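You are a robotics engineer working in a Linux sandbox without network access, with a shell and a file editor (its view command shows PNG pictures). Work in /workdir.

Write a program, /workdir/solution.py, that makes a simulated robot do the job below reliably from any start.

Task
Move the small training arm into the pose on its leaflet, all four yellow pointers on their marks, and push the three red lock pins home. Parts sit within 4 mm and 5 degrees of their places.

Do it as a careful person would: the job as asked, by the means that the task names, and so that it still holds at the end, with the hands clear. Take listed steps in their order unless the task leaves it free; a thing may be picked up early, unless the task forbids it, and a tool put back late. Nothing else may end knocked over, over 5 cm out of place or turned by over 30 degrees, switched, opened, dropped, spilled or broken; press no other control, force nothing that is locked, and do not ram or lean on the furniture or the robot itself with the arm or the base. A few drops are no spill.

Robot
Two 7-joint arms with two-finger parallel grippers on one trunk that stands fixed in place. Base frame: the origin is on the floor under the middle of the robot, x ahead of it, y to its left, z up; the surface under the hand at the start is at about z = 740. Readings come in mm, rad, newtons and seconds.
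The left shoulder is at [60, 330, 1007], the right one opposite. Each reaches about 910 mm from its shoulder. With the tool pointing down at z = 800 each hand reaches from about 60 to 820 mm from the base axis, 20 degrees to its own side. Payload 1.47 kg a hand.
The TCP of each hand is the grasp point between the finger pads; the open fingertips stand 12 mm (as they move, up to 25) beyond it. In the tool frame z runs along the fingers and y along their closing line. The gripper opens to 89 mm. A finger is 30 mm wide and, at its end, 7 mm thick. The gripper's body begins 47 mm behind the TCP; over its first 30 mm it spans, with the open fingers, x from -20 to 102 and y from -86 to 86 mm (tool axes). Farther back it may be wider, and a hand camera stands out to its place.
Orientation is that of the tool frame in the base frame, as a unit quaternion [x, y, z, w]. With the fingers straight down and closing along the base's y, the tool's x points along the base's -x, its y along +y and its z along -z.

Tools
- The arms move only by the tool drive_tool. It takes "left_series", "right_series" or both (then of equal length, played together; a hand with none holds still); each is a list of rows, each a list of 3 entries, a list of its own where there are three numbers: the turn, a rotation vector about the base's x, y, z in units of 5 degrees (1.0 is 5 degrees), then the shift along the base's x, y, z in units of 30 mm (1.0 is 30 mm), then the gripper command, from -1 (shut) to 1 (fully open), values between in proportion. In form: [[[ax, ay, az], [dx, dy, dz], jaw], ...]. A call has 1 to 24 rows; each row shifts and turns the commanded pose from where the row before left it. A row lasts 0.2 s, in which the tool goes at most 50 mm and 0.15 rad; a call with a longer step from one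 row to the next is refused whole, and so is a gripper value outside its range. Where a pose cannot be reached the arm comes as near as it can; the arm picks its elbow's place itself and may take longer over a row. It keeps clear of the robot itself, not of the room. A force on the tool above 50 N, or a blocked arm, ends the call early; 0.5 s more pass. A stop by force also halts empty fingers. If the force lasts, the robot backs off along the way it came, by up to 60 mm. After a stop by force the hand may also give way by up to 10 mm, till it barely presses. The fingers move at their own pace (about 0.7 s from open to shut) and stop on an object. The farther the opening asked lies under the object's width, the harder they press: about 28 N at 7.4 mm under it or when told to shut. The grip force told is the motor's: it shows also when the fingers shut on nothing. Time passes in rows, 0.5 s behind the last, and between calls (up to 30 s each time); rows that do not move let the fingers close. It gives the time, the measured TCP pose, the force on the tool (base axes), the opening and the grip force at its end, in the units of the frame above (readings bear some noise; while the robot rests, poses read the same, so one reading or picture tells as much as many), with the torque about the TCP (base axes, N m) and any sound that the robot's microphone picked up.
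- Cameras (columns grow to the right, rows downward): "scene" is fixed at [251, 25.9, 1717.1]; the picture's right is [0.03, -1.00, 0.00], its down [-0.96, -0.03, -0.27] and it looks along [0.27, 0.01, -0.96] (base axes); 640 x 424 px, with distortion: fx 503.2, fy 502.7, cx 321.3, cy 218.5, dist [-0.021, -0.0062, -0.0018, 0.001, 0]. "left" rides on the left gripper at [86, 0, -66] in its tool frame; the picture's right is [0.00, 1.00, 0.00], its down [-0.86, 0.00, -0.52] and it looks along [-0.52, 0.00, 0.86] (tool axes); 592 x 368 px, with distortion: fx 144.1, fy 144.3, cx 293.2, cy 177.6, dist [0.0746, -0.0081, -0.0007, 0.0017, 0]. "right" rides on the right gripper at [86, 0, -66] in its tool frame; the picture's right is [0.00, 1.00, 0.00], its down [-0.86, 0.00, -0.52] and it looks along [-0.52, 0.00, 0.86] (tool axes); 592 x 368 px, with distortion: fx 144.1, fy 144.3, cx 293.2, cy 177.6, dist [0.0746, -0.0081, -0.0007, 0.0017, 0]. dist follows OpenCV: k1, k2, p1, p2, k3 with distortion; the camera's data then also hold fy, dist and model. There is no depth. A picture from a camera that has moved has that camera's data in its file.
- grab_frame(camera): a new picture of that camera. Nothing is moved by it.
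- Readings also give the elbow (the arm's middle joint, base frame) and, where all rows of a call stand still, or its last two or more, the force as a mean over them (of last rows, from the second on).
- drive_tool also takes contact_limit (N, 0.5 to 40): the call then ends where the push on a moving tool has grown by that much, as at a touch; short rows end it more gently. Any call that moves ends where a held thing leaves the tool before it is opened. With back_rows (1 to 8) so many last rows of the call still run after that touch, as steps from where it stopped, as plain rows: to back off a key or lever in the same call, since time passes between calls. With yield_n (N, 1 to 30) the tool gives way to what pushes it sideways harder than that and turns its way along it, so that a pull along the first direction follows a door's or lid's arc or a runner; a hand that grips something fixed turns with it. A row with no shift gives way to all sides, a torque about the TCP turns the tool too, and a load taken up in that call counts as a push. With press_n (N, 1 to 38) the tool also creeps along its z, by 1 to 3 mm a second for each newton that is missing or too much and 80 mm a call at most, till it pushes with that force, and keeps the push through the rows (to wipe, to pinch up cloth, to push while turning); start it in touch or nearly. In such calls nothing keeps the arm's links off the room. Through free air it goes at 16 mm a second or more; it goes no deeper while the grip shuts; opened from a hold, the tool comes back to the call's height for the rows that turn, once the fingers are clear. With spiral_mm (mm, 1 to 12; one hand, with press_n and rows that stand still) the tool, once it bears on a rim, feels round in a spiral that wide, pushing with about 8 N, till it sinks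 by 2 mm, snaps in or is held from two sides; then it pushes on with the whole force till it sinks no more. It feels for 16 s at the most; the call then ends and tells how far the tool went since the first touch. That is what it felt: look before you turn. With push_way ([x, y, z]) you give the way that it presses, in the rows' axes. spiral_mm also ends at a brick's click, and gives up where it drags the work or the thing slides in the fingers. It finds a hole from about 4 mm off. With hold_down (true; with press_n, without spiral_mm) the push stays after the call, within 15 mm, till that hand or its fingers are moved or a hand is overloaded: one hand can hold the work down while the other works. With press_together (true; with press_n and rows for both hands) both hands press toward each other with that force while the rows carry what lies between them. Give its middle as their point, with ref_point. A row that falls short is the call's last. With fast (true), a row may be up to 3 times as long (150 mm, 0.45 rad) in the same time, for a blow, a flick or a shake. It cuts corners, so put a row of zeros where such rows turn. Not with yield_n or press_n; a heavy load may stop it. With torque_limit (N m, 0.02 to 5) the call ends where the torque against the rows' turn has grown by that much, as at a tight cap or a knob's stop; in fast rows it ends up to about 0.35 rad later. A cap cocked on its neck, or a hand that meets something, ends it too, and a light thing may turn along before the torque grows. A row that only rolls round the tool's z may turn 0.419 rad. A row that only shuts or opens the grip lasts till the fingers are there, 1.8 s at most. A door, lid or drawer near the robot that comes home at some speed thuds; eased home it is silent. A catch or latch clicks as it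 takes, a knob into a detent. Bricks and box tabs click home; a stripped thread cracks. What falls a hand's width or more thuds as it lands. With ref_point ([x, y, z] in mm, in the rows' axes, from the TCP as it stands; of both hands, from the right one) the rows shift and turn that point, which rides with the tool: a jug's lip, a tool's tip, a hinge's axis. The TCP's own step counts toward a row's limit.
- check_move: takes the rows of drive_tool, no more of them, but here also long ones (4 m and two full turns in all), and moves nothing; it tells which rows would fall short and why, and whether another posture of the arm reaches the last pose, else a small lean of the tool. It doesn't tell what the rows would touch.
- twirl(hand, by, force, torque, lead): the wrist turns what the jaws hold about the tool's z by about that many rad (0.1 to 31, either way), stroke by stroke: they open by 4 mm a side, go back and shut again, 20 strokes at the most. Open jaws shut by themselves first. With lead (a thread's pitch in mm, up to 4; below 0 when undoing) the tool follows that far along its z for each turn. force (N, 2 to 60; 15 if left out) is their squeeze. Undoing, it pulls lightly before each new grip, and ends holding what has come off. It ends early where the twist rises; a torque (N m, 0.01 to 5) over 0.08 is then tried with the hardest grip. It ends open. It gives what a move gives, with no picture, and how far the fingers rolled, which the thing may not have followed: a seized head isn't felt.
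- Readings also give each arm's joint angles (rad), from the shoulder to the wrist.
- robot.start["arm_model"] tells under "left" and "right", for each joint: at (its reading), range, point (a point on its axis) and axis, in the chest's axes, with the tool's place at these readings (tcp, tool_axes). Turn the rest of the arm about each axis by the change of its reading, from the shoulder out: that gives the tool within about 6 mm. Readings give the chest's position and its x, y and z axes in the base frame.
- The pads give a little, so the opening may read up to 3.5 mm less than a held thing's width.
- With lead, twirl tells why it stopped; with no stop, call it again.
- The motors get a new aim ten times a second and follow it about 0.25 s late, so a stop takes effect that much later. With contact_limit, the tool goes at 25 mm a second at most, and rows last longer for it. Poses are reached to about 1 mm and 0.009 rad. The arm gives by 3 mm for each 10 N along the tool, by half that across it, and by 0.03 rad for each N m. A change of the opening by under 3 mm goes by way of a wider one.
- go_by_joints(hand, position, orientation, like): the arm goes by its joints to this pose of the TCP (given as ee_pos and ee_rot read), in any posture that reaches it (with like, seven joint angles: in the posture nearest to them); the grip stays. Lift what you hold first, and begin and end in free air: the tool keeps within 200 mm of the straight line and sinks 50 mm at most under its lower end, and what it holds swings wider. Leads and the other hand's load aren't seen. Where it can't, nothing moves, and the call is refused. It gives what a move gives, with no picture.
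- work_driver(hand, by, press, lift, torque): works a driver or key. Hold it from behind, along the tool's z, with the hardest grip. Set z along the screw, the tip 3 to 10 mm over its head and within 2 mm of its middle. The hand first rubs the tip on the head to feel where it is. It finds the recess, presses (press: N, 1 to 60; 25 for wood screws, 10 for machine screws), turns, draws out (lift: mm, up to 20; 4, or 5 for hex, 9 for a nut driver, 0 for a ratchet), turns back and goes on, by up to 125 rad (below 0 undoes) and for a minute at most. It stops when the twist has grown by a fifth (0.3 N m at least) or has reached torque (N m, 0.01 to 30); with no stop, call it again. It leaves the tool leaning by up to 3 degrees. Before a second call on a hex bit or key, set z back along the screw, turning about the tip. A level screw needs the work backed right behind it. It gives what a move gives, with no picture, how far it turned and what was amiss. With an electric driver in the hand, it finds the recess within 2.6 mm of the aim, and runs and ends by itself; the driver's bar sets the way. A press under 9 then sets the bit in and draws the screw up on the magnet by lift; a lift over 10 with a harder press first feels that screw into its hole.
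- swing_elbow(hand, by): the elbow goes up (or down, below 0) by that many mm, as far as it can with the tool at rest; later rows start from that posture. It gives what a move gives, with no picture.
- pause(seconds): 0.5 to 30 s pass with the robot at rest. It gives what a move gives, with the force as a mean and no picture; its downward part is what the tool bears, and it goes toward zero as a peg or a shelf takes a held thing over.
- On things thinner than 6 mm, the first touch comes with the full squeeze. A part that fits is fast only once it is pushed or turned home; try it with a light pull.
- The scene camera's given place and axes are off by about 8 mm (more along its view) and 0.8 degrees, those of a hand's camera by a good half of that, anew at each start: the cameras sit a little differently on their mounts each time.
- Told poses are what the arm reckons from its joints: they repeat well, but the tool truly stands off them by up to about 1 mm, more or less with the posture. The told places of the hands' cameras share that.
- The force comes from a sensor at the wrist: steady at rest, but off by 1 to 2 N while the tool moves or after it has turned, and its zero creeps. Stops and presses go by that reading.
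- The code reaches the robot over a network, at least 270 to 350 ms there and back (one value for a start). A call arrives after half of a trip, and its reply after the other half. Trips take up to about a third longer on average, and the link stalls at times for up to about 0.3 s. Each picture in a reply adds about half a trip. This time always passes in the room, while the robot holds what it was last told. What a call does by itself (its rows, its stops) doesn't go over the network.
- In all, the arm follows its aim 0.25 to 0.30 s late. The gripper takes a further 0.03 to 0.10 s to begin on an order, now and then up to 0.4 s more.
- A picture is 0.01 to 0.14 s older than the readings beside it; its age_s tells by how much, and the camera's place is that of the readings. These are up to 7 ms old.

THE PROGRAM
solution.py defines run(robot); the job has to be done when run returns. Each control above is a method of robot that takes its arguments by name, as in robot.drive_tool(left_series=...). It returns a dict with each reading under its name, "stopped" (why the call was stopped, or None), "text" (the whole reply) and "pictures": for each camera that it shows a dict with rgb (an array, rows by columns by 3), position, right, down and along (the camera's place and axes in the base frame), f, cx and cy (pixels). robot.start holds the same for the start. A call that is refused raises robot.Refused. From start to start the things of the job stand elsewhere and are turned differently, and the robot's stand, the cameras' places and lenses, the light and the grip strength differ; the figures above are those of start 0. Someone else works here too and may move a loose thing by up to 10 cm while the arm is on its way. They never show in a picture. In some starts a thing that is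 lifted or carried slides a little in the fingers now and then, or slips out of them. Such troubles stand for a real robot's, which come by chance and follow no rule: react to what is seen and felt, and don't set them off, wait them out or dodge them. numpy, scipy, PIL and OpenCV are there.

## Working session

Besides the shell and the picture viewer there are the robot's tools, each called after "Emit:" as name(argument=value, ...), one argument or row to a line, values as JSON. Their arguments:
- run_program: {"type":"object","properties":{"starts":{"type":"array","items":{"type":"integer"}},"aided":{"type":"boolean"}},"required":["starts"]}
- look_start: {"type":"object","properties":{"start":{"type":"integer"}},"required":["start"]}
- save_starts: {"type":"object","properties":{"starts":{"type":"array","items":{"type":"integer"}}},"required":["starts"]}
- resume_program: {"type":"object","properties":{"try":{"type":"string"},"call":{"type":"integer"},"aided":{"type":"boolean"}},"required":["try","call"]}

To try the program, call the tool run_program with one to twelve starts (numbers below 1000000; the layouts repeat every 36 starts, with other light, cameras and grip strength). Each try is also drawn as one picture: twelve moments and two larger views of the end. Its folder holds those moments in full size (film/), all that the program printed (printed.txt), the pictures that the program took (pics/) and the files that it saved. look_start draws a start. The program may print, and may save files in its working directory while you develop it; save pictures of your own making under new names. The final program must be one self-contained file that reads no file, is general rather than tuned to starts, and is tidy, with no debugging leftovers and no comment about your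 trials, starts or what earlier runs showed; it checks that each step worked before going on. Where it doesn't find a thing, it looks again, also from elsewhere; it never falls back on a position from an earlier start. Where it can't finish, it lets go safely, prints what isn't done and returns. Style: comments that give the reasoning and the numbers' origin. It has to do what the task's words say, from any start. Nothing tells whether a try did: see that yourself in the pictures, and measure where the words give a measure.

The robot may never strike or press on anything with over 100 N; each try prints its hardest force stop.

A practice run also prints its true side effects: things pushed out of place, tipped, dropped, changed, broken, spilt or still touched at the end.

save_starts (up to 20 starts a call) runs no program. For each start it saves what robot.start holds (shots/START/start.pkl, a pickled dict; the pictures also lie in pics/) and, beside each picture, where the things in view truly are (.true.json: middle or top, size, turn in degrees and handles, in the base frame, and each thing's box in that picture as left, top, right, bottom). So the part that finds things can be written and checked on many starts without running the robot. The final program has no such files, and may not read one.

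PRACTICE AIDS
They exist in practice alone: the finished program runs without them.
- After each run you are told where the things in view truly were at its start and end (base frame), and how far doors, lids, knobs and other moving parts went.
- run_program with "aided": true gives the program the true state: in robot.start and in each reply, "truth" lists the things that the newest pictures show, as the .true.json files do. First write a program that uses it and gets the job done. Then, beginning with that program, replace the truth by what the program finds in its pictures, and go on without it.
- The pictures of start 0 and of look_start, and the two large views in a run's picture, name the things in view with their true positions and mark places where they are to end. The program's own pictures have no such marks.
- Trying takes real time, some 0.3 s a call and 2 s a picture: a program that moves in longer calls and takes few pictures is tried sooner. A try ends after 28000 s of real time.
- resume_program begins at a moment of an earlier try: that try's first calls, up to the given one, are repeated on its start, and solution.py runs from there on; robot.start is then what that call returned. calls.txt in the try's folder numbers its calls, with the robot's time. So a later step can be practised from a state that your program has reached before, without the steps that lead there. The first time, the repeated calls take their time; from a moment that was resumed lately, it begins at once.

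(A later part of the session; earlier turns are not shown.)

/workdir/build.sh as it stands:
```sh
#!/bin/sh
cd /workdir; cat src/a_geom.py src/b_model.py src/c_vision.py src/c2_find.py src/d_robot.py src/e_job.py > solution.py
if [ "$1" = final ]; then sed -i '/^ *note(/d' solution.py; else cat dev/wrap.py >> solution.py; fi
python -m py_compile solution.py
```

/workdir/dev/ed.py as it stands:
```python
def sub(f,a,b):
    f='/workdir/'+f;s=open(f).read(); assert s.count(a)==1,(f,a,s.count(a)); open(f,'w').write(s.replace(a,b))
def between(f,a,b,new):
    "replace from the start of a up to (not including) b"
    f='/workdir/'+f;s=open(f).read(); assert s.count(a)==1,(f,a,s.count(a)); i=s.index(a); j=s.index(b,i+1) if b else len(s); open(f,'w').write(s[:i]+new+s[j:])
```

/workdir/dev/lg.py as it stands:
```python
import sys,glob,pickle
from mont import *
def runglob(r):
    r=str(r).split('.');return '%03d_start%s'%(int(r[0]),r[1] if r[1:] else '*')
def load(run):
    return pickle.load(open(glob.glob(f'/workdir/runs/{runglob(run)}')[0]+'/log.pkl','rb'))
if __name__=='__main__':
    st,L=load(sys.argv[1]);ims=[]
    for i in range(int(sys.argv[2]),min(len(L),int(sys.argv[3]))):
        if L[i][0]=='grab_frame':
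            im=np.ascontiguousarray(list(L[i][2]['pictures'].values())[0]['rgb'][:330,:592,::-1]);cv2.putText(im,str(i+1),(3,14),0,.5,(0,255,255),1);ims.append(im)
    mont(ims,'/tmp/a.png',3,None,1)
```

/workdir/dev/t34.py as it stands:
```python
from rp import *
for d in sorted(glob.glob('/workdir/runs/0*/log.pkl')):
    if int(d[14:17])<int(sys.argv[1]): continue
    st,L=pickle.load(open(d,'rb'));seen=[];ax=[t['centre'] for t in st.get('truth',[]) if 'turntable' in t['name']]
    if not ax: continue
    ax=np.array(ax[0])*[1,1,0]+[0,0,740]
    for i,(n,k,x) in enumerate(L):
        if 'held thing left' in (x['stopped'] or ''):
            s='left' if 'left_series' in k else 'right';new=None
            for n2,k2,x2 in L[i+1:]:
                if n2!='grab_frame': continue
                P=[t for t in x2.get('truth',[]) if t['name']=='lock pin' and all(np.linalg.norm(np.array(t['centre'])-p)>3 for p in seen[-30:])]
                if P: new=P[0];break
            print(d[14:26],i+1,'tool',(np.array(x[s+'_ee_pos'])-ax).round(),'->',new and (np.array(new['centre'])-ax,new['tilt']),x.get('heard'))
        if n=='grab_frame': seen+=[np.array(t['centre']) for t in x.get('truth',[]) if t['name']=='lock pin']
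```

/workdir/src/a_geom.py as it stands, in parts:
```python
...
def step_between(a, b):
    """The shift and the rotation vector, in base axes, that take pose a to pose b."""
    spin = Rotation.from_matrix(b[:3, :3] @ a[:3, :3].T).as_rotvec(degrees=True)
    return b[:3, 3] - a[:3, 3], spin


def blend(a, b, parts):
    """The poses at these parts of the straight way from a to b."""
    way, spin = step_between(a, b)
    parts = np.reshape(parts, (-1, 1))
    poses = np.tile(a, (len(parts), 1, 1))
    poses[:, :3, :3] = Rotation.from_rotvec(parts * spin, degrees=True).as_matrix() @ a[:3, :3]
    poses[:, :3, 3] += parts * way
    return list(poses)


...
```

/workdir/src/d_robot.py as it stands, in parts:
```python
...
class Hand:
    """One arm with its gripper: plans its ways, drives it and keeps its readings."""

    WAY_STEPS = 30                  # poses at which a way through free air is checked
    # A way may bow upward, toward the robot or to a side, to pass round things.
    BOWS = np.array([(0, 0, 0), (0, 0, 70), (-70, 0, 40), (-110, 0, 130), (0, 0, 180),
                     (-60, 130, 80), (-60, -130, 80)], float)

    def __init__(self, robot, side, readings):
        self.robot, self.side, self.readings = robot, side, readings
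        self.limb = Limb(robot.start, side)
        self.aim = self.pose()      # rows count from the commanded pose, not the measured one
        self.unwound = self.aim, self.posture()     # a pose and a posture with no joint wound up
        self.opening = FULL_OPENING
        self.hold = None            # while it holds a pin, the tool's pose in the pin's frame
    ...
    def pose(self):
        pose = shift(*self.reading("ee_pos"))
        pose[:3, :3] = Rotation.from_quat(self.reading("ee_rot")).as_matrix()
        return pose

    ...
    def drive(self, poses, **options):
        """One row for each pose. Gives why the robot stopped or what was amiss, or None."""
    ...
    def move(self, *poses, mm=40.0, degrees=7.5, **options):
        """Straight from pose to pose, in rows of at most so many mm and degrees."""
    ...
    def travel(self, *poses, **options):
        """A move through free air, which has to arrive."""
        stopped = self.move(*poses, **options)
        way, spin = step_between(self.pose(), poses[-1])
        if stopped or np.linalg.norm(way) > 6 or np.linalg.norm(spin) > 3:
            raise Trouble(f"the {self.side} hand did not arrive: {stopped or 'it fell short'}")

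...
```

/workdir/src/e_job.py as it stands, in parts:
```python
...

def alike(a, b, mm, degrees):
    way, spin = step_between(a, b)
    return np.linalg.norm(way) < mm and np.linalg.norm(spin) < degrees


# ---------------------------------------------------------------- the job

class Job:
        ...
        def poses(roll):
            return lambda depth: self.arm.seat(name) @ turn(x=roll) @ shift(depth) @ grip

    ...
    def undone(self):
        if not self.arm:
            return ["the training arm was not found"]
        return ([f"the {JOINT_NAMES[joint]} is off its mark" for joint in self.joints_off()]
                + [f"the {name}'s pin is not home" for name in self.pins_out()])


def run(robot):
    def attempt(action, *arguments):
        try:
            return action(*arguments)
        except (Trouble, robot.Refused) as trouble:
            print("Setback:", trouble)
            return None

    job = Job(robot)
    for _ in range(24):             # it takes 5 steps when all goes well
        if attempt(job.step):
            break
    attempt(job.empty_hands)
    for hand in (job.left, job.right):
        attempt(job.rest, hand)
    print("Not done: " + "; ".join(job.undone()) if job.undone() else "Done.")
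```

View /workdir/start0/pics/000_scene.png

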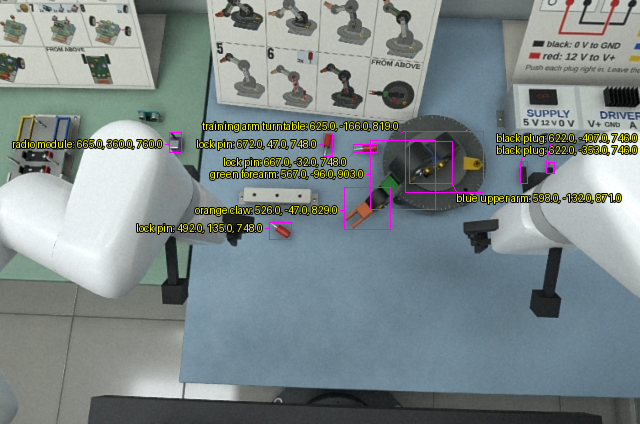

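```bash
cd /workdir/dev && export OMP_NUM_THREADS=1 && python - <<'E'
from rp import *
st,L=load('27.738')
for i in range(170,215):
    n,k,x=L[i-1]
    P=[(t['centre'],t['yaw'],t['tilt']) for t in x.get('truth',[]) if t['name']=='lock pin' and t['centre'][1]>-50]
    if n=='grab_frame' or x.get('heard') or i in range(176,184): print(i,n[:4],x.get('time_s'),x.get('right_gripper_width'),x.get('heard'),P if n=='grab_frame' else '')
E
python lg.py 27.738 175 192
```

```text
170 grab None None None [([480.0, 184.0, 748.0], 62.0, 90)]
172 grab None None None [([480.0, 184.0, 748.0], 62.0, 90)]
174 grab None None None [([480.0, 184.0, 748.0], 62.0, 90)]
176 driv 398.2 32.5 None 
177 driv 399.3 32.5 None 
178 driv 400.8 15.6 None 
179 driv 402.8 15.6 None 
180 driv 405.9 0.0 thud 
181 driv 407.0 0.0 thud 
182 driv 410.0 0.0 None 
183 grab None None None [([501.0, 210.0, 8.0], 80.0, 90)]
186 grab None None None [([501.0, 210.0, 8.0], 80.0, 90)]
188 grab None None None [([501.0, 210.0, 8.0], 80.0, 90)]
190 grab None None None [([501.0, 210.0, 8.0], 80.0, 90)]
193 grab None None None [([501.0, 210.0, 8.0], 80.0, 90)]
196 grab None None None [([501.0, 210.0, 8.0], 80.0, 90)]
198 grab None None None [([501.0, 210.0, 8.0], 80.0, 90)]
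201 grab None None None [([501.0, 210.0, 8.0], 80.0, 90)]
204 grab None None None [([501.0, 210.0, 8.0], 80.0, 90)]
206 grab None None None [([501.0, 210.0, 8.0], 80.0, 90)]
208 grab None None None [([501.0, 210.0, 8.0], 80.0, 90)]
210 grab None None None [([501.0, 210.0, 8.0], 80.0, 90)]
212 grab None None None [([501.0, 210.0, 8.0], 80.0, 90)]
```

View /tmp/a.png

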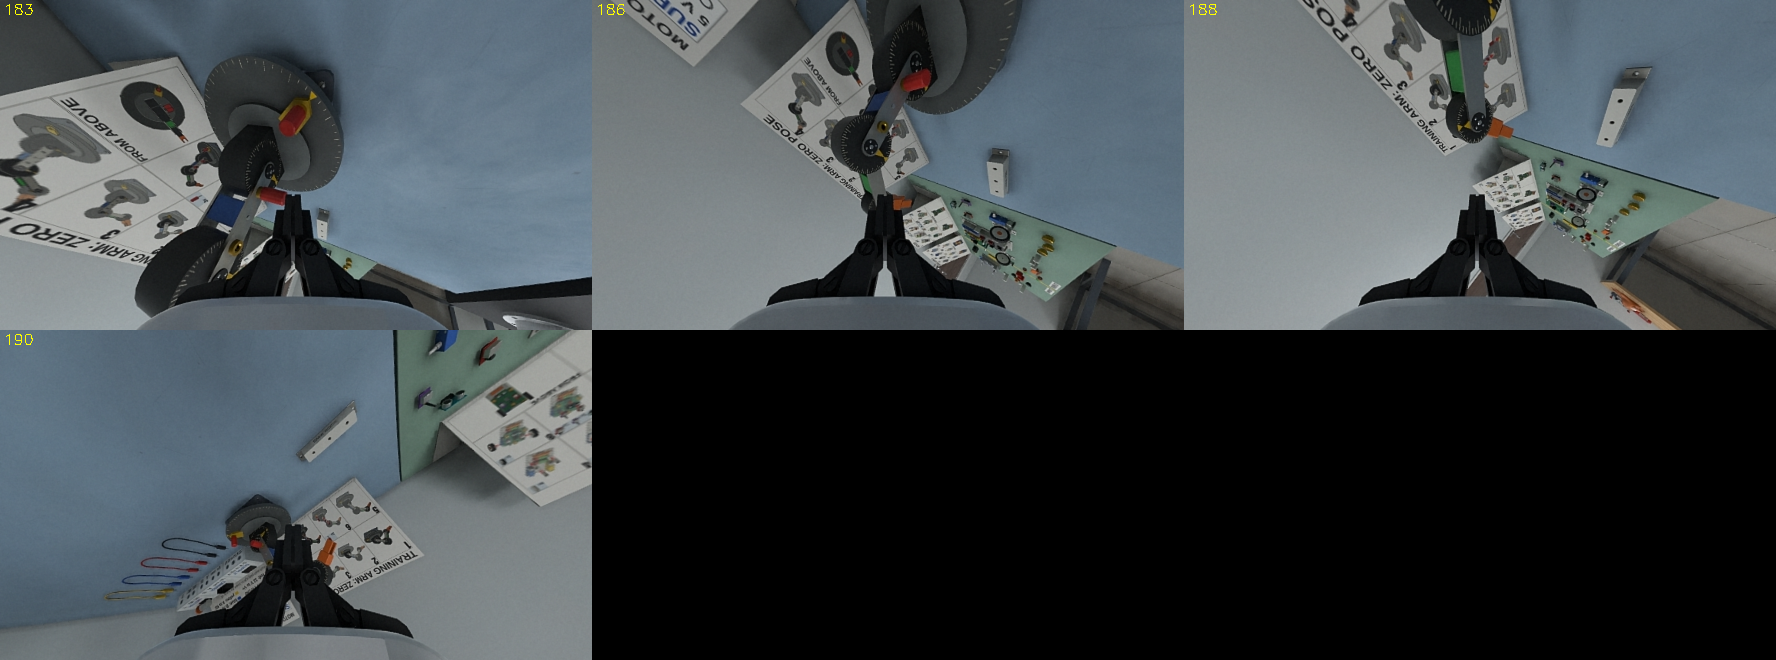

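```bash
cd /workdir/dev && export OMP_NUM_THREADS=1 && python - <<'E'
from ed import *
E_='src/e_job.py';D='src/d_robot.py'
al='''def alike(a, b, mm, degrees):
    way, spin = step_between(a, b)
    return np.linalg.norm(way) < mm and np.linalg.norm(spin) < degrees


'''
sub(E_,al,'')
sub('src/a_geom.py','def blend(a, b, parts):',al+'def blend(a, b, parts):')
sub(D,'''        way, spin = step_between(self.pose(), poses[-1])
        if stopped or np.linalg.norm(way) > 6 or np.linalg.norm(spin) > 3:
''','''        # Poses are reached to about 1 mm. More is left over from a stop, at which the tool was read
        # while it still moved or was under load: read at rest, it tells where the rows count from.
        if not stopped and not alike(self.pose(), poses[-1], 2, 3):
            self.drive([self.aim])
            self.aim = self.pose()
            stopped = self.move(poses[-1], **options)
        if stopped or not alike(self.pose(), poses[-1], 6, 3):
''')
sub(D,'''    BOWS = np.array([(0, 0, 0), (0, 0, 70), (-70, 0, 40), (-110, 0, 130), (0, 0, 180),
''','''    BOWS = np.array([(0, 0, 0), (0, 0, 70), (-70, 0, 0), (-70, 0, 40), (-110, 0, 130), (0, 0, 180),
''')
between(E_,'def run(robot):',None,'''def run(robot):
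    setbacks = []

    def attempt(action, *arguments):
        try:
            return action(*arguments)
        except (Trouble, robot.Refused) as trouble:
            print("Setback:", trouble)
            setbacks.append(str(trouble))
            return None

    job = Job(robot)
    for _ in range(24):             # it takes 5 steps when all goes well
        finished = attempt(job.step)
        if finished is not None:
            setbacks.clear()
        # The same setback six times over, with nothing gained in between, will not mend.
        if finished or max(map(setbacks.count, setbacks), default=0) == 6:
            break
    attempt(job.empty_hands)
    for hand in (job.left, job.right):
        attempt(job.rest, hand)
    print("Not done: " + "; ".join(job.undone()) if job.undone() else "Done.")
''')
E
cd .. && ./build.sh && python -c "print([s%36 for s in (368,738,1260+14-0,1312,1351,1389,1426,1463,1477,1516)])"
```

```text
[8, 18, 14, 16, 19, 21, 22, 23, 1, 4]
```

Emit:
run_program(
  starts=[368,738,1274,1312,1351,1389,1426,1463],
  aided=true,
)

```text
start 368: the program ran to its end; ended at 440 s after 195 calls; force stops 0; side effects: none; picture: runs/028_start368/film.png
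truly, at the start (base frame, mm): lock pin middle [746.0, 154.0, 748.0], turned 75.0 degrees; lock pin middle [545.0, 31.0, 748.0], turned 109.0 degrees; lock pin middle [615.0, -9.0, 748.0], turned -119.0 degrees; green forearm middle [667.0, -146.0, 903.0], turned to -96.0 degrees (shut -105.0, open 20.0); orange claw middle [626.0, -97.0, 829.0], turned to 45.0 degrees (shut -80.0, open 80.0); brass thumb nut middle [555.0, 335.0, 748.0], turned 90.0 degrees; blue upper arm middle [698.0, -182.0, 871.0], turned to 43.0 degrees (shut 30.0, open 120.0); brass thumb nut middle [549.0, 395.0, 748.0], turned 90.0 degrees; blue gear motor middle [655.0, 335.0, 751.0], turned -90.0 degrees; brass thumb nut middle [555.0, 455.0, 748.0], turned 90.0 degrees
truly, at the end (base frame, mm): lock pin middle [669.0, -272.0, 805.0], turned 175.0 degrees; lock pin middle [694.0, -192.0, 916.0], turned 90.0 degrees; lock pin middle [694.0, -207.0, 859.0], turned -91.0 degrees; brass thumb nut middle [555.0, 455.0, 748.0], turned 90.0 degrees; spacer sleeve middle [560.0, 530.0, 754.0], turned 90.0 degrees; brass thumb nut middle [549.0, 395.0, 748.0], turned 90.0 degrees; brass thumb nut middle [555.0, 335.0, 748.0], turned 90.0 degrees; black lead middle [625.0, -430.0, 743.0]; green forearm middle [725.0, -176.0, 947.0], turned to -49.8 degrees (shut -105.0, open 20.0); rover wheel middle [656.0, 415.0, 771.0], turned -180.0 degrees; blue upper arm middle [725.0, -200.0, 888.0], turned to 74.9 degrees (shut 30.0, open 120.0); red lead middle [625.0, -540.0, 743.0]; training arm turntable middle [724.0, -216.0, 819.0], turned to -0.4 degrees (shut -60.0, open 60.0); blue gear motor middle [655.0, 335.0, 751.0], turned -90.0 degrees
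truly, parts that move: green forearm turns from -105 (shut) to 20 (open) degrees: -96 at the start, -96.3 to -49.3 on the way, -49.8 at the end; orange claw turns from -80 (shut) to 80 (open) degrees: 45 at the start, -60.5 to 45 on the way, -60.5 at the end; blue upper arm turns from 30 (shut) to 120 (open) degrees: 43 at the start, 42.9 to 75.4 on the way, 74.9 at the end; training arm turntable turns from -60 (shut) to 60 (open) degrees: 40 at the start, -0.5 to 40.1 on the way, -0.4 at the end
Setback: the pin slipped out of the fingers
Done.

start 738: the program ran to its end; ended at 557 s after 244 calls; force stops 0; side effects: none; picture: runs/028_start738/film.png
truly, at the start (base frame, mm): lock pin middle [480.0, 184.0, 748.0], turned 62.0 degrees; lock pin middle [550.0, 75.0, 748.0], turned -77.0 degrees; lock pin middle [684.0, 120.0, 748.0], turned -42.0 degrees; green forearm middle [567.0, -46.0, 903.0], turned to -96.0 degrees (shut -105.0, open 20.0); blue upper arm middle [598.0, -82.0, 871.0], turned to 43.0 degrees (shut 30.0, open 120.0); orange claw middle [526.0, 3.0, 829.0], turned to 45.0 degrees (shut -80.0, open 80.0); training arm turntable middle [625.0, -116.0, 819.0], turned to 40.0 degrees (shut -60.0, open 60.0); brass thumb nut middle [455.0, 435.0, 748.0], turned 90.0 degrees; blue gear motor middle [555.0, 435.0, 751.0], turned -90.0 degrees; black lead middle [525.0, -330.0, 743.0]
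truly, at the end (base frame, mm): lock pin middle [594.0, -93.0, 916.0], turned -89.0 degrees; lock pin middle [569.0, -172.0, 805.0], turned -74.0 degrees; lock pin middle [594.0, -108.0, 859.0], turned -91.0 degrees; brass thumb nut middle [449.0, 495.0, 748.0], turned 90.0 degrees; brass thumb nut middle [455.0, 435.0, 748.0], turned 90.0 degrees; brass thumb nut middle [455.0, 555.0, 748.0], turned 90.0 degrees; rover wheel middle [556.0, 515.0, 771.0], turned -180.0 degrees; black lead middle [525.0, -330.0, 743.0]; red lead middle [525.0, -440.0, 743.0]; spacer sleeve middle [460.0, 630.0, 754.0], turned 90.0 degrees; blue gear motor middle [555.0, 435.0, 751.0], turned -90.0 degrees; black plug middle [622.0, -357.0, 746.0], turned -90.0 degrees; red plug middle [622.0, -413.0, 746.0], turned -90.0 degrees; black plug middle [622.0, -303.0, 746.0], turned -90.0 degrees; red plug middle [622.0, -467.0, 746.0], turned -90.0 degrees; green forearm middle [625.0, -78.0, 948.0], turned to -50.4 degrees (shut -105.0, open 20.0)
truly, parts that move: green forearm turns from -105 (shut) to 20 (open) degrees: -96 at the start, -96.2 to -49.6 on the way, -50.4 at the end; blue upper arm turns from 30 (shut) to 120 (open) degrees: 43 at the start, 42.9 to 76 on the way, 75.8 at the end; orange claw turns from -80 (shut) to 80 (open) degrees: 45 at the start, -60.4 to 45 on the way, -60.4 at the end; training arm turntable turns from -60 (shut) to 60 (open) degrees: 40 at the start, -0.5 to 40 on the way, -0.5 at the end
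Setback: the right hand did not arrive: stopped in row 12 (right hand): the held thing left the tool
Setback: the right hand did not arrive: stopped in row 7 (right hand): the held thing left the tool
Done.

start 1274: the program ran to its end; ended at 424 s after 190 calls; force stops 0; side effects: none; picture: runs/028_start1274/film.png
truly, at the start (base frame, mm): lock pin middle [538.0, -109.0, 748.0], turned -124.0 degrees; lock pin middle [522.0, 162.0, 748.0], turned 84.0 degrees; lock pin middle [717.0, 179.0, 748.0], turned -75.0 degrees; green forearm middle [617.0, -96.0, 903.0], turned to -96.0 degrees (shut -105.0, open 20.0); orange claw middle [576.0, -47.0, 829.0], turned to 45.0 degrees (shut -80.0, open 80.0); blue upper arm middle [648.0, -132.0, 871.0], turned to 43.0 degrees (shut 30.0, open 120.0); spacer sleeve middle [510.0, 580.0, 754.0], turned 90.0 degrees; brass thumb nut middle [505.0, 505.0, 748.0], turned 90.0 degrees; brass thumb nut middle [499.0, 445.0, 748.0], turned 90.0 degrees; training arm turntable middle [675.0, -166.0, 819.0], turned to 40.0 degrees (shut -60.0, open 60.0); rover wheel middle [606.0, 465.0, 771.0], turned -180.0 degrees; brass thumb nut middle [505.0, 385.0, 748.0], turned 90.0 degrees
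truly, at the end (base frame, mm): lock pin middle [619.0, -222.0, 805.0], turned 158.0 degrees; lock pin middle [644.0, -142.0, 916.0], turned -90.0 degrees; lock pin middle [644.0, -157.0, 859.0], turned -91.0 degrees; brass thumb nut middle [499.0, 445.0, 748.0], turned 90.0 degrees; brass thumb nut middle [505.0, 505.0, 748.0], turned 90.0 degrees; spacer sleeve middle [510.0, 580.0, 754.0], turned 90.0 degrees; brass thumb nut middle [505.0, 385.0, 748.0], turned 90.0 degrees; black lead middle [575.0, -380.0, 743.0]; rover wheel middle [606.0, 465.0, 771.0], turned -180.0 degrees; red lead middle [575.0, -490.0, 743.0]; green forearm middle [675.0, -127.0, 947.0], turned to -50.5 degrees (shut -105.0, open 20.0); blue gear motor middle [605.0, 385.0, 751.0], turned -90.0 degrees; blue upper arm middle [675.0, -150.0, 888.0], turned to 75.3 degrees (shut 30.0, open 120.0); black plug middle [672.0, -353.0, 746.0], turned -90.0 degrees; black plug middle [672.0, -407.0, 746.0], turned -90.0 degrees; training arm turntable middle [674.0, -166.0, 819.0], turned to -0.4 degrees (shut -60.0, open 60.0)
truly, parts that move: green forearm turns from -105 (shut) to 20 (open) degrees: -96 at the start, -96.2 to -49.3 on the way, -50.5 at the end; orange claw turns from -80 (shut) to 80 (open) degrees: 45 at the start, -59.4 to 45.1 on the way, -59.4 at the end; blue upper arm turns from 30 (shut) to 120 (open) degrees: 43 at the start, 42.7 to 75.8 on the way, 75.3 at the end; training arm turntable turns from -60 (shut) to 60 (open) degrees: 40 at the start, -0.7 to 40 on the way, -0.4 at the end
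Done.

start 1312: the program ran to its end; ended at 472 s after 222 calls; force stops 0; side effects: none; picture: runs/028_start1312/film.png
truly, at the start (base frame, mm): lock pin middle [488.0, -5.0, 748.0], turned 165.0 degrees; lock pin middle [555.0, -63.0, 748.0], turned 86.0 degrees; lock pin middle [681.0, 184.0, 748.0], turned 102.0 degrees; green forearm middle [617.0, -96.0, 903.0], turned to -96.0 degrees (shut -105.0, open 20.0); orange claw middle [576.0, -47.0, 829.0], turned to 45.0 degrees (shut -80.0, open 80.0); brass thumb nut middle [505.0, 385.0, 748.0], turned 90.0 degrees; blue upper arm middle [648.0, -132.0, 871.0], turned to 43.0 degrees (shut 30.0, open 120.0); brass thumb nut middle [499.0, 445.0, 748.0], turned 90.0 degrees; blue gear motor middle [605.0, 385.0, 751.0], turned -90.0 degrees; training arm turntable middle [675.0, -166.0, 819.0], turned to 40.0 degrees (shut -60.0, open 60.0); rover wheel middle [606.0, 465.0, 771.0], turned -180.0 degrees; brass thumb nut middle [505.0, 505.0, 748.0], turned 90.0 degrees; radio module middle [715.0, 360.0, 760.0], turned -88.0 degrees
truly, at the end (base frame, mm): lock pin middle [644.0, -142.0, 916.0], turned -89.0 degrees; lock pin middle [619.0, -222.0, 805.0], turned -178.0 degrees; lock pin middle [644.0, -157.0, 859.0], turned -91.0 degrees; brass thumb nut middle [499.0, 445.0, 748.0], turned 90.0 degrees; brass thumb nut middle [505.0, 505.0, 748.0], turned 90.0 degrees; spacer sleeve middle [510.0, 580.0, 754.0], turned 90.0 degrees; brass thumb nut middle [505.0, 385.0, 748.0], turned 90.0 degrees; black lead middle [575.0, -380.0, 743.0]; rover wheel middle [606.0, 465.0, 771.0], turned -180.0 degrees; red lead middle [575.0, -490.0, 743.0]; green forearm middle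 [675.0, -126.0, 947.0], turned to -50.5 degrees (shut -105.0, open 20.0); blue gear motor middle [605.0, 385.0, 751.0], turned -90.0 degrees; blue upper arm middle [675.0, -149.0, 888.0], turned to 74.7 degrees (shut 30.0, open 120.0); black plug middle [672.0, -407.0, 746.0], turned -90.0 degrees; black plug middle [672.0, -353.0, 746.0], turned -90.0 degrees; training arm turntable middle [674.0, -166.0, 819.0], turned to -0.5 degrees (shut -60.0, open 60.0)
truly, parts that move: green forearm turns from -105 (shut) to 20 (open) degrees: -96 at the start, -96.4 to -49.8 on the way, -50.5 at the end; orange claw turns from -80 (shut) to 80 (open) degrees: 45 at the start, -60 to 45 on the way, -60 at the end; blue upper arm turns from 30 (shut) to 120 (open) degrees: 43 at the start, 42.9 to 75.3 on the way, 74.7 at the end; training arm turntable turns from -60 (shut) to 60 (open) degrees: 40 at the start, -0.5 to 40 on the way, -0.5 at the end
Setback: the pin is no longer where it was
Done.

start 1351: the program ran to its end; ended at 490 s after 219 calls; force stops 0; side effects: none; picture: runs/028_start1351/film.png
truly, at the start (base frame, mm): lock pin middle [616.0, 103.0, 748.0], turned 87.0 degrees; lock pin middle [500.0, 165.0, 748.0], turned 169.0 degrees; lock pin middle [685.0, 172.0, 748.0], turned -11.0 degrees; green forearm middle [567.0, 4.0, 903.0], turned to -96.0 degrees (shut -105.0, open 20.0); blue upper arm middle [598.0, -33.0, 871.0], turned to 43.0 degrees (shut 30.0, open 120.0); orange claw middle [526.0, 53.0, 829.0], turned to 45.0 degrees (shut -80.0, open 80.0); training arm turntable middle [625.0, -66.0, 819.0], turned to 40.0 degrees (shut -60.0, open 60.0); black lead middle [525.0, -280.0, 743.0]; black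 plug middle [622.0, -253.0, 746.0], turned -90.0 degrees; brass thumb nut middle [455.0, 485.0, 748.0], turned 90.0 degrees; black plug middle [622.0, -307.0, 746.0], turned -90.0 degrees; blue gear motor middle [555.0, 485.0, 751.0], turned -90.0 degrees; brass thumb nut middle [449.0, 545.0, 748.0], turned 90.0 degrees; red lead middle [525.0, -390.0, 743.0]; red plug middle [622.0, -363.0, 746.0], turned -90.0 degrees
truly, at the end (base frame, mm): lock pin middle [569.0, -123.0, 805.0], turned -136.0 degrees; lock pin middle [594.0, -41.0, 915.0], turned 90.0 degrees; lock pin middle [594.0, -57.0, 859.0], turned -90.0 degrees; brass thumb nut middle [455.0, 485.0, 748.0], turned 90.0 degrees; brass thumb nut middle [449.0, 545.0, 748.0], turned 90.0 degrees; red lead middle [525.0, -390.0, 743.0]; brass thumb nut middle [455.0, 605.0, 748.0], turned 90.0 degrees; rover wheel middle [556.0, 565.0, 771.0], turned -180.0 degrees; black lead middle [525.0, -280.0, 743.0]; blue gear motor middle [555.0, 485.0, 751.0], turned -90.0 degrees; spacer sleeve middle [460.0, 680.0, 754.0], turned 90.0 degrees; red plug middle [622.0, -363.0, 746.0], turned -90.0 degrees; red plug middle [622.0, -417.0, 746.0], turned -90.0 degrees; black plug middle [622.0, -307.0, 746.0], turned -90.0 degrees; black plug middle [622.0, -253.0, 746.0], turned -90.0 degrees; radio module middle [665.0, 460.0, 760.0], turned -88.0 degrees
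truly, parts that move: green forearm turns from -105 (shut) to 20 (open) degrees: -96 at the start, -96.2 to -48.8 on the way, -49.3 at the end; blue upper arm turns from 30 (shut) to 120 (open) degrees: 43 at the start, 42.8 to 75.5 on the way, 73.7 at the end; orange claw turns from -80 (shut) to 80 (open) degrees: 45 at the start, -60.6 to 45 on the way, -60.6 at the end; training arm turntable turns from -60 (shut) to 60 (open) degrees: 40 at the start, -0.4 to 40 on the way, -0.3 at the end
Done.

start 1389: the program ran to its end; ended at 461 s after 200 calls; force stops 0; side effects: none; picture: runs/028_start1389/film.png
truly, at the start (base frame, mm): lock pin middle [619.0, 277.0, 748.0], turned -110.0 degrees; lock pin middle [400.0, 51.0, 748.0], turned 59.0 degrees; lock pin middle [629.0, 70.0, 748.0], turned 41.0 degrees; green forearm middle [567.0, -46.0, 903.0], turned to -96.0 degrees (shut -105.0, open 20.0); blue upper arm middle [598.0, -82.0, 871.0], turned to 43.0 degrees (shut 30.0, open 120.0); orange claw middle [526.0, 3.0, 829.0], turned to 45.0 degrees (shut -80.0, open 80.0); training arm turntable middle [625.0, -116.0, 819.0], turned to 40.0 degrees (shut -60.0, open 60.0); brass thumb nut middle [455.0, 435.0, 748.0], turned 90.0 degrees; black lead middle [525.0, -330.0, 743.0]; blue gear motor middle [555.0, 435.0, 751.0], turned -90.0 degrees; brass thumb nut middle [449.0, 495.0, 748.0], turned 90.0 degrees
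truly, at the end (base frame, mm): lock pin middle [569.0, -172.0, 805.0], turned 6.0 degrees; lock pin middle [594.0, -91.0, 916.0], turned -90.0 degrees; lock pin middle [594.0, -107.0, 859.0], turned 89.0 degrees; brass thumb nut middle [449.0, 495.0, 748.0], turned 90.0 degrees; brass thumb nut middle [455.0, 435.0, 748.0], turned 90.0 degrees; brass thumb nut middle [455.0, 555.0, 748.0], turned 90.0 degrees; rover wheel middle [556.0, 515.0, 771.0], turned -180.0 degrees; black lead middle [525.0, -330.0, 743.0]; red lead middle [525.0, -440.0, 743.0]; spacer sleeve middle [460.0, 630.0, 754.0], turned 90.0 degrees; blue gear motor middle [555.0, 435.0, 751.0], turned -90.0 degrees; black plug middle [622.0, -357.0, 746.0], turned -90.0 degrees; red plug middle [622.0, -413.0, 746.0], turned -90.0 degrees; black plug middle [622.0, -303.0, 746.0], turned -90.0 degrees; red plug middle [622.0, -467.0, 746.0], turned -90.0 degrees; green forearm middle [625.0, -75.0, 947.0], turned to -50.9 degrees (shut -105.0, open 20.0)
truly, parts that move: green forearm turns from -105 (shut) to 20 (open) degrees: -96 at the start, -96.5 to -49.7 on the way, -50.9 at the end; blue upper arm turns from 30 (shut) to 120 (open) degrees: 43 at the start, 42.9 to 75.2 on the way, 74.5 at the end; orange claw turns from -80 (shut) to 80 (open) degrees: 45 at the start, -59.8 to 45 on the way, -59.8 at the end; training arm turntable turns from -60 (shut) to 60 (open) degrees: 40 at the start, -0.5 to 40 on the way, -0.4 at the end
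Setback: the right hand did not arrive: stopped in row 1 (right hand): the held thing left the tool
Setback: the left hand did not arrive: stopped in row 16 (left hand): the held thing left the tool
Done.

start 1426: the program ran to its end; ended at 435 s after 189 calls; force stops 0; side effects: none; picture: runs/028_start1426/film.png
truly, at the start (base frame, mm): lock pin middle [427.0, 11.0, 748.0], turned 164.0 degrees; lock pin middle [430.0, 260.0, 748.0], turned -115.0 degrees; lock pin middle [496.0, 246.0, 748.0], turned 140.0 degrees; green forearm middle [567.0, -46.0, 903.0], turned to -96.0 degrees (shut -105.0, open 20.0); orange claw middle [526.0, 3.0, 829.0], turned to 45.0 degrees (shut -80.0, open 80.0); blue upper arm middle [598.0, -83.0, 871.0], turned to 43.0 degrees (shut 30.0, open 120.0); training arm turntable middle [625.0, -116.0, 819.0], turned to 40.0 degrees (shut -60.0, open 60.0); brass thumb nut middle [455.0, 435.0, 748.0], turned 90.0 degrees; brass thumb nut middle [449.0, 495.0, 748.0], turned 90.0 degrees; blue gear motor middle [555.0, 435.0, 751.0], turned -90.0 degrees; black lead middle [525.0, -330.0, 743.0]
truly, at the end (base frame, mm): lock pin middle [569.0, -173.0, 805.0], turned -176.0 degrees; lock pin middle [594.0, -91.0, 916.0], turned -90.0 degrees; lock pin middle [594.0, -107.0, 859.0], turned -90.0 degrees; brass thumb nut middle [449.0, 495.0, 748.0], turned 90.0 degrees; brass thumb nut middle [455.0, 435.0, 748.0], turned 90.0 degrees; brass thumb nut middle [455.0, 555.0, 748.0], turned 90.0 degrees; rover wheel middle [556.0, 515.0, 771.0], turned -180.0 degrees; black lead middle [525.0, -330.0, 743.0]; red lead middle [525.0, -440.0, 743.0]; spacer sleeve middle [460.0, 630.0, 754.0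], turned 90.0 degrees; blue gear motor middle [555.0, 435.0, 751.0], turned -90.0 degrees; black plug middle [622.0, -357.0, 746.0], turned -90.0 degrees; red plug middle [622.0, -413.0, 746.0], turned -90.0 degrees; black plug middle [622.0, -303.0, 746.0], turned -90.0 degrees; red plug middle [622.0, -467.0, 746.0], turned -90.0 degrees; green forearm middle [625.0, -75.0, 947.0], turned to -50.9 degrees (shut -105.0, open 20.0)
truly, parts that move: green forearm turns from -105 (shut) to 20 (open) degrees: -96 at the start, -96.2 to -49.3 on the way, -50.9 at the end; orange claw turns from -80 (shut) to 80 (open) degrees: 45 at the start, -59.2 to 45.9 on the way, -59.2 at the end; blue upper arm turns from 30 (shut) to 120 (open) degrees: 43 at the start, 42.5 to 75.1 on the way, 74 at the end; training arm turntable turns from -60 (shut) to 60 (open) degrees: 40 at the start, -0.5 to 40 on the way, -0.4 at the end
Setback: the pin is no longer where it was
Done.

start 1463: the program ran to its end; ended at 430 s after 202 calls; force stops 0; side effects: none; picture: runs/028_start1463/film.png
truly, at the start (base frame, mm): lock pin middle [622.0, -33.0, 748.0], turned 88.0 degrees; lock pin middle [605.0, 192.0, 748.0], turned -118.0 degrees; lock pin middle [573.0, 19.0, 748.0], turned 167.0 degrees; green forearm middle [667.0, -146.0, 903.0], turned to -96.0 degrees (shut -105.0, open 20.0); orange claw middle [626.0, -97.0, 829.0], turned to 45.0 degrees (shut -80.0, open 80.0); blue upper arm middle [698.0, -182.0, 871.0], turned to 43.0 degrees (shut 30.0, open 120.0); brass thumb nut middle [555.0, 335.0, 748.0], turned 90.0 degrees; brass thumb nut middle [549.0, 395.0, 748.0], turned 90.0 degrees; training arm turntable middle [725.0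, -216.0, 819.0], turned to 40.0 degrees (shut -60.0, open 60.0); blue gear motor middle [655.0, 335.0, 751.0], turned -90.0 degrees; brass thumb nut middle [555.0, 455.0, 748.0], turned 90.0 degrees; rover wheel middle [656.0, 415.0, 771.0], turned -180.0 degrees; black lead middle [625.0, -430.0, 743.0]
truly, at the end (base frame, mm): lock pin middle [669.0, -272.0, 805.0], turned -69.0 degrees; lock pin middle [694.0, -192.0, 916.0], turned -90.0 degrees; lock pin middle [694.0, -207.0, 859.0], turned -90.0 degrees; brass thumb nut middle [555.0, 455.0, 748.0], turned 90.0 degrees; spacer sleeve middle [560.0, 530.0, 754.0], turned 90.0 degrees; brass thumb nut middle [549.0, 395.0, 748.0], turned 90.0 degrees; brass thumb nut middle [555.0, 335.0, 748.0], turned 90.0 degrees; black lead middle [625.0, -430.0, 743.0]; green forearm middle [725.0, -176.0, 947.0], turned to -51.0 degrees (shut -105.0, open 20.0); rover wheel middle [656.0, 415.0, 771.0], turned -180.0 degrees; blue upper arm middle [725.0, -200.0, 888.0], turned to 74.9 degrees (shut 30.0, open 120.0); red lead middle [625.0, -540.0, 743.0]; training arm turntable middle [724.0, -216.0, 819.0], turned to -0.5 degrees (shut -60.0, open 60.0); blue gear motor middle [655.0, 335.0, 751.0], turned -90.0 degrees
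truly, parts that move: green forearm turns from -105 (shut) to 20 (open) degrees: -96 at the start, -96.4 to -49.8 on the way, -51 at the end; orange claw turns from -80 (shut) to 80 (open) degrees: 45 at the start, -59.6 to 45 on the way, -59.6 at the end; blue upper arm turns from 30 (shut) to 120 (open) degrees: 43 at the start, 42.8 to 75.2 on the way, 74.9 at the end; training arm turntable turns from -60 (shut) to 60 (open) degrees: 40 at the start, -0.5 to 40.1 on the way, -0.5 at the end
Done.
```

```bash
cd /workdir/dev && export OMP_NUM_THREADS=1 && python - <<'E'
import glob,re,numpy as np,collections
np.set_printoptions(precision=1,suppress=True)
H=[];C=collections.Counter()
for d in sorted(glob.glob('/workdir/runs/02[3-8]*/notes.txt')):
    for l in open(d):
        w=l.split()
        if len(w)<3: continue
        if w[2]=='held':
            v=np.array(re.findall(r'-?\d+\.\d*',l),float);H.append(v)
            if np.abs(v).max()>2.5: print(d[14:28],l.strip())
        if w[2] in('spiral','push_home','STRAYED','unwind'): C[d[14:17],w[2]]+=1
        if w[2]=='pushed': C[d[14:17],'pushed'+w[3]]+=1
        if w[2]=='cpu': C[d[14:17],'cpu']=max(C[d[14:17],'cpu'],float(w[3]))
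H=np.array(H);print(len(H),H.mean(0),H.std(0))
for r in sorted({k[0] for k in C}): print(r,{k[1]:v for k,v in C.items() if k[0]==r})
E
python t34.py 28; cd .. && cat src/c_vision.py
```

```text
023_start12/no 252 112 held [-2.8 -0.6 -0. ]
023_start17/no 375 179 held [-2.6 -0.5 -1.4]
023_start23/no 286 127 held [ 2.6 -0.7 -0.8]
024_start221/n 327 148 held [-2.6 -0.1  0.4]
024_start36/no 341 173 held [-2.9  0.3 -0.3]
024_start73/no 344 153 held [-2.8  0.7 -0.7]
025_start368/n 280 124 held [-0.8  0.  -4.4]
025_start590/n 442 208 held [-2.6  0.4 -1.1]
025_start812/n 330 152 held [-3.1 -0.3 -0.4]
025_start812/n 382 179 held [-3.1 -0.   0.3]
025_start886/n 336 157 held [-4.  -0.  -0.6]
026_start2/not 481 237 held [-3.7 -0.2 -1.3]
027_start1047/ 444 207 held [-3.5  0.7 -1. ]
027_start1123/ 321 150 held [-2.9 -0.3 -0.3]
027_start1123/ 386 179 held [-3.  -0.2 -0.5]
027_start1161/ 513 237 held [-4.6 -1.3  1.1]
027_start738/n 277 124 held [-2.6  0.1  0.3]
028_start1274/ 231 102 held [-2.6  0.  -0.6]
028_start1274/ 295 131 held [-2.7  0.6 -1.6]
028_start1274/ 394 177 held [-2.7  0.4 -1.9]
028_start1351/ 454 204 held [-2.6 -0.7 -0.2]
028_start1463/ 286 136 held [-2.7  0.1  0.2]
128 [-1.4 -0.  -0.1] [1.2 0.5 0.7]
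023 {'pushed12': 11, 'cpu': 44.73, 'spiral': 1}
024 {'unwind': 4, 'pushed12': 23, 'spiral': 5, 'cpu': 48.03, 'STRAYED': 1}
025 {'spiral': 3, 'pushed12': 34, 'pushed18': 1, 'cpu': 50.05, 'unwind': 4, 'STRAYED': 1}
026 {'cpu': 40.0, 'pushed12': 6, 'spiral': 2, 'unwind': 1}
027 {'pushed12': 26, 'pushed18': 3, 'cpu': 155.73, 'unwind': 2, 'STRAYED': 1}
028 {'pushed12': 24, 'spiral': 1, 'cpu': 40.44}
028_start138 29 tool [-175.   74.  100.] -> (array([-189.,   77.,    8.]), 90) None
028_start138 54 tool [-176.  -75.   99.] -> (array([-196.,  -69.,    8.]), 90) thud
028_start138 55 tool [-176.  -75.  100.] -> (array([-196.,  -69.,    8.]), 90) None
028_start738 122 tool [-222.   -3.  110.] -> (array([-241.,   51.,    8.]), 90) None
028_start738 145 tool [-269.    2.   88.] -> (array([-253.,   27.,    8.]), 90) None
# ---------------------------------------------------------------- pictures

OUT_OF_SIGHT = -1000.0


def fingertip(opening):
    """How far the fingertips stand beyond the TCP: from the task's 25 mm they swing back to 12."""
    return np.interp(opening, [30, 55, 89], [25.0, 22.0, 12.0])


def gripper_solids(tool, opening):
    """What a hand camera sees of its gripper: pads, their ribs, knuckles, levers and the body."""
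    solids = [Solid(tool, (-28, 28), (-50, 50), (-62, -46))]
    for side in (0, 180):
        finger = tool @ turn(z=side) @ shift(0, opening / 2, fingertip(opening))
        solids += [Solid(finger, (-14.7, 14.7), (0, 8), (-44, -1), look=DARK),
                   Solid(finger, (-10, 10), (5, 15), (-44, -14)),
                   Solid(finger, (-15, 15), (-0.5, 20), (-65, -42)),
                   Solid(finger, (-10, 10), (20, 50), (-70, -58))]
    return solids


def camera_pose(picture):
    return pose_from(picture["position"], picture["along"], np.array(picture["right"]))


class View:
    """One picture with its camera, which may ride on a hand."""

    def __init__(self, picture, hand=None):
        self.rgb = picture["rgb"].astype(np.float32)
        self.told = self.pose = camera_pose(picture)
        self.focus = np.array([picture["f"], picture.get("fy", picture["f"])])
        self.middle = np.array([picture["cx"], picture["cy"]])
        self.bend = np.array(picture.get("dist", np.zeros(5)), float)
        self.gripper = []
        if hand:
            self.rgb *= hand.gains
            self.side, self.tool = hand.side, self.told @ np.linalg.inv(hand.camera)
            self.gripper = gripper_solids(self.tool, hand.width())

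    def mount(self, error):
        """Corrects the camera's told pose by a shift and a turn in its own axes."""
        self.pose = self.told @ shift(*error[:3]) @ turn(*error[3:])
        return self

    def with_fingers(self):
        """The same view, in which what lies at the fingers counts too."""
        view = copy.copy(self)
        view.gripper = []
        return view

    def pixels(self, points):
        """Where the points show; far outside the picture for those out of the lens's field."""
        x, y, depth = np.moveaxis(local(self.pose, points), -1, 0)
        x, y = x / np.maximum(depth, 1e-3), y / np.maximum(depth, 1e-3)
        k1, k2, p1, p2 = self.bend[:4]
        r2 = x * x + y * y
        gain = 1 + k1 * r2 + k2 * r2 * r2
        bent = np.stack([x * gain + 2 * p1 * x * y + p2 * (r2 + 2 * x * x),
                         y * gain + 2 * p2 * x * y + p1 * (r2 + 2 * y * y)], -1)
        # Beyond the picture's corners the distortion's formula folds back inward.
        return np.where(r2[..., None] < 5, bent * self.focus + self.middle, OUT_OF_SIGHT)

    def on_level(self, pixel, height):
        """The point at this height that a pixel shows."""
        ray = cv2.undistortPoints(((pixel - self.middle) / self.focus)[None], np.eye(3), self.bend)
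        eye, ray = self.pose[:3, 3], self.pose[:3, :3] @ [*ray.ravel(), 1]
        return eye + ray * (height - eye[2]) / min(ray[2], -1e-3)

    def colours(self, pixels):
        where = np.moveaxis(pixels[..., ::-1], -1, 0)
        return np.stack([ndimage.map_coordinates(self.rgb[..., i], where, order=1, mode="nearest")
                         for i in range(3)], -1)

    def silhouette(self, solids):
        """The pixels that these solids cover."""
        covered = np.zeros(self.rgb.shape[:2], np.uint8)
        for solid in solids:
            corners = self.pixels(solid.hull())
            corners = np.int32(16 * corners[corners[:, 0] > OUT_OF_SIGHT])
            if len(corners):
                cv2.fillConvexPoly(covered, cv2.convexHull(corners), 1, shift=4)
        return covered > 0

    def shows(self, pixels):
        """Which pixels lie in the picture and well clear of the camera's own gripper."""
        free = cv2.erode(np.uint8(~self.silhouette(self.gripper)), np.ones((7, 7))) > 0
        return ndimage.map_coordinates(free, np.moveaxis(pixels[..., ::-1], -1, 0), order=0)

    def hidden(self, points, solids):
        """Which points have a solid in their line of sight, tried at growing steps."""
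        steps = 0.6 + np.arange(30) ** 1.55
        sight = points[:, None] + steps[:, None] * unit(self.pose[:3, 3] - points)[:, None]
        return distance_to(solids, sight).min(1) < -0.1

    def edges(self, pixels, across, looks, reach):
        """How many pixels along `across` each look falls most steeply, and how steeply."""
        farthest = np.ceil(reach.max(initial=1)) + 1
        steps = np.arange(-farthest, farthest + 0.1, 0.5)
        along = across[:, ::-1] * [1, -1]
        lines = pixels[:, None] + steps[:, None] * across[:, None]
        colours = sum(self.colours(lines + aside * along[:, None]) for aside in (-0.8, 0, 0.8)) / 3
        fall = -2 * ndimage.gaussian_filter1d(np.sum(colours * looks[:, None], 2), 1.2, order=1)
        # Of two like edges the nearer one is taken.
        peaks = (fall[:, 1:-1] >= fall[:, :-2]) & (fall[:, 1:-1] >= fall[:, 2:])
        nearness = np.maximum(0, 1 - (steps[1:-1] / (reach[:, None] + 0.5)) ** 2)
        worth = peaks * fall[:, 1:-1] * nearness
        best = worth.argmax(1)
        before, top, after = (fall[np.arange(len(best)), best + i] for i in range(3))
        summit = 0.25 * (after - before) / np.maximum(2 * top - before - after, 1e-6)
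        return steps[best + 1] + np.clip(summit, -0.25, 0.25), np.where(worth.max(1) > 0, top, 0)


class Trace:
    """The points of the solids' outlines that a view shows, each with the nearest edge."""

    def __init__(self, view, solids, hiders, reach):
        rows = [(i, *point) for i, solid in enumerate(solids) if solid.look is not None
                for point in solid.outline(view.pose[:3, 3])]
        columns = [np.array(column) for column in zip(*rows)]
        self.owner, self.spots, self.normals, _ = columns
        points = self.points(solids)
        seen = view.shows(view.pixels(points))
        seen[seen] = ~view.hidden(points[seen], [*solids, *hiders])
        self.owner, self.spots, self.normals, course = (column[seen] for column in columns)
        self.view, self.pixels = view, view.pixels(points[seen])
        ahead, outward = (view.pixels(self.points(solids, 0.1 * way)) - self.pixels
                          for way in (course, self.normals))
        across = unit(ahead)[:, ::-1] * [1, -1]
        self.across = across * np.sign(np.sum(across * outward, 1, keepdims=True))
        self.reach = np.clip(reach * view.focus[0] / local(view.pose, points[seen])[:, 2], 1.5, 25)
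        looks = np.array([solids[i].look for i in self.owner]).reshape(-1, 3)
        self.offset, steepness = view.edges(self.pixels, self.across, looks, self.reach)
        # Falls under 2 grey levels a pixel are the camera's grain; from 6 on an edge is plain.
        self.trust = np.clip((steepness - 2) / 4, 0, 1)

    def points(self, solids, beyond=0.0):
        poses, halves, radii = (np.array(values)[self.owner] for values in
                                zip(*[(s.pose, s.half, [s.radius]) for s in solids]))
        inside = self.spots * halves + radii * self.normals + beyond
        return (poses[:, :3, :3] @ inside[..., None])[..., 0] + poses[:, :3, 3]

    def moved(self, solids):
        """By how many pixels the outlines move outward with the solids in these other places."""
        return np.sum((self.view.pixels(self.points(solids)) - self.pixels) * self.across, 1)


class Fit:
    """The numbers at which a model's outlines lie best on the edges in the views.

    model(numbers) gives the solids and may correct the views' cameras. doubt is the covariance of
    the guess, and edges are first sought `reach` mm to each side.
    """

    EDGE_ERROR = 1.2                # pixels; generous, since neighbouring points err alike

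    def __init__(self, views, model, guess, doubt, reach, hiders=()):
        numbers, prior = np.array(guess, float), np.linalg.inv(doubt)
        for span in np.geomspace(reach, 2, int(2 + 2 * np.log(reach))):
            solids = model(numbers)
            traces = [Trace(view, solids, hiders, span) for view in views]
            offset, trust, width, self.owner = (
                np.concatenate([getattr(trace, name) for trace in traces])
                for name in ("offset", "trust", "reach", "owner"))
            slopes = np.empty((len(offset), len(numbers)))
            for i, nudge in enumerate(0.01 * np.eye(len(numbers))):
                solids = model(numbers + nudge)
                slopes[:, i] = np.concatenate([trace.moved(solids) for trace in traces]) / 0.01
            left = offset
            # Weights that fall off ever faster drop the edges that belong to something else.
            for share in (1.0, 0.6, 0.4, 0.25, 0.25):
                weights = trust / (1 + (left / (share * width)) ** 2) ** 1.5
                weighted = slopes.T * weights / self.EDGE_ERROR ** 2
                self.doubt = np.linalg.inv(prior + weighted @ slopes)
                change = self.doubt @ (weighted @ offset + prior @ (guess - numbers))
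                left = offset - slopes @ change
            numbers = numbers + change
        model(numbers)
        self.numbers = numbers
        self.on_edge = (trust > 0.3) & (np.abs(left) < 0.5 * width)

    def share(self, *solids):
        """Which part of the outline in sight lies on edges, of these solids or of all."""
        counted = np.isin(self.owner, solids) | (not solids)
        return self.on_edge[counted].sum() / max(counted.sum(), 10)
```

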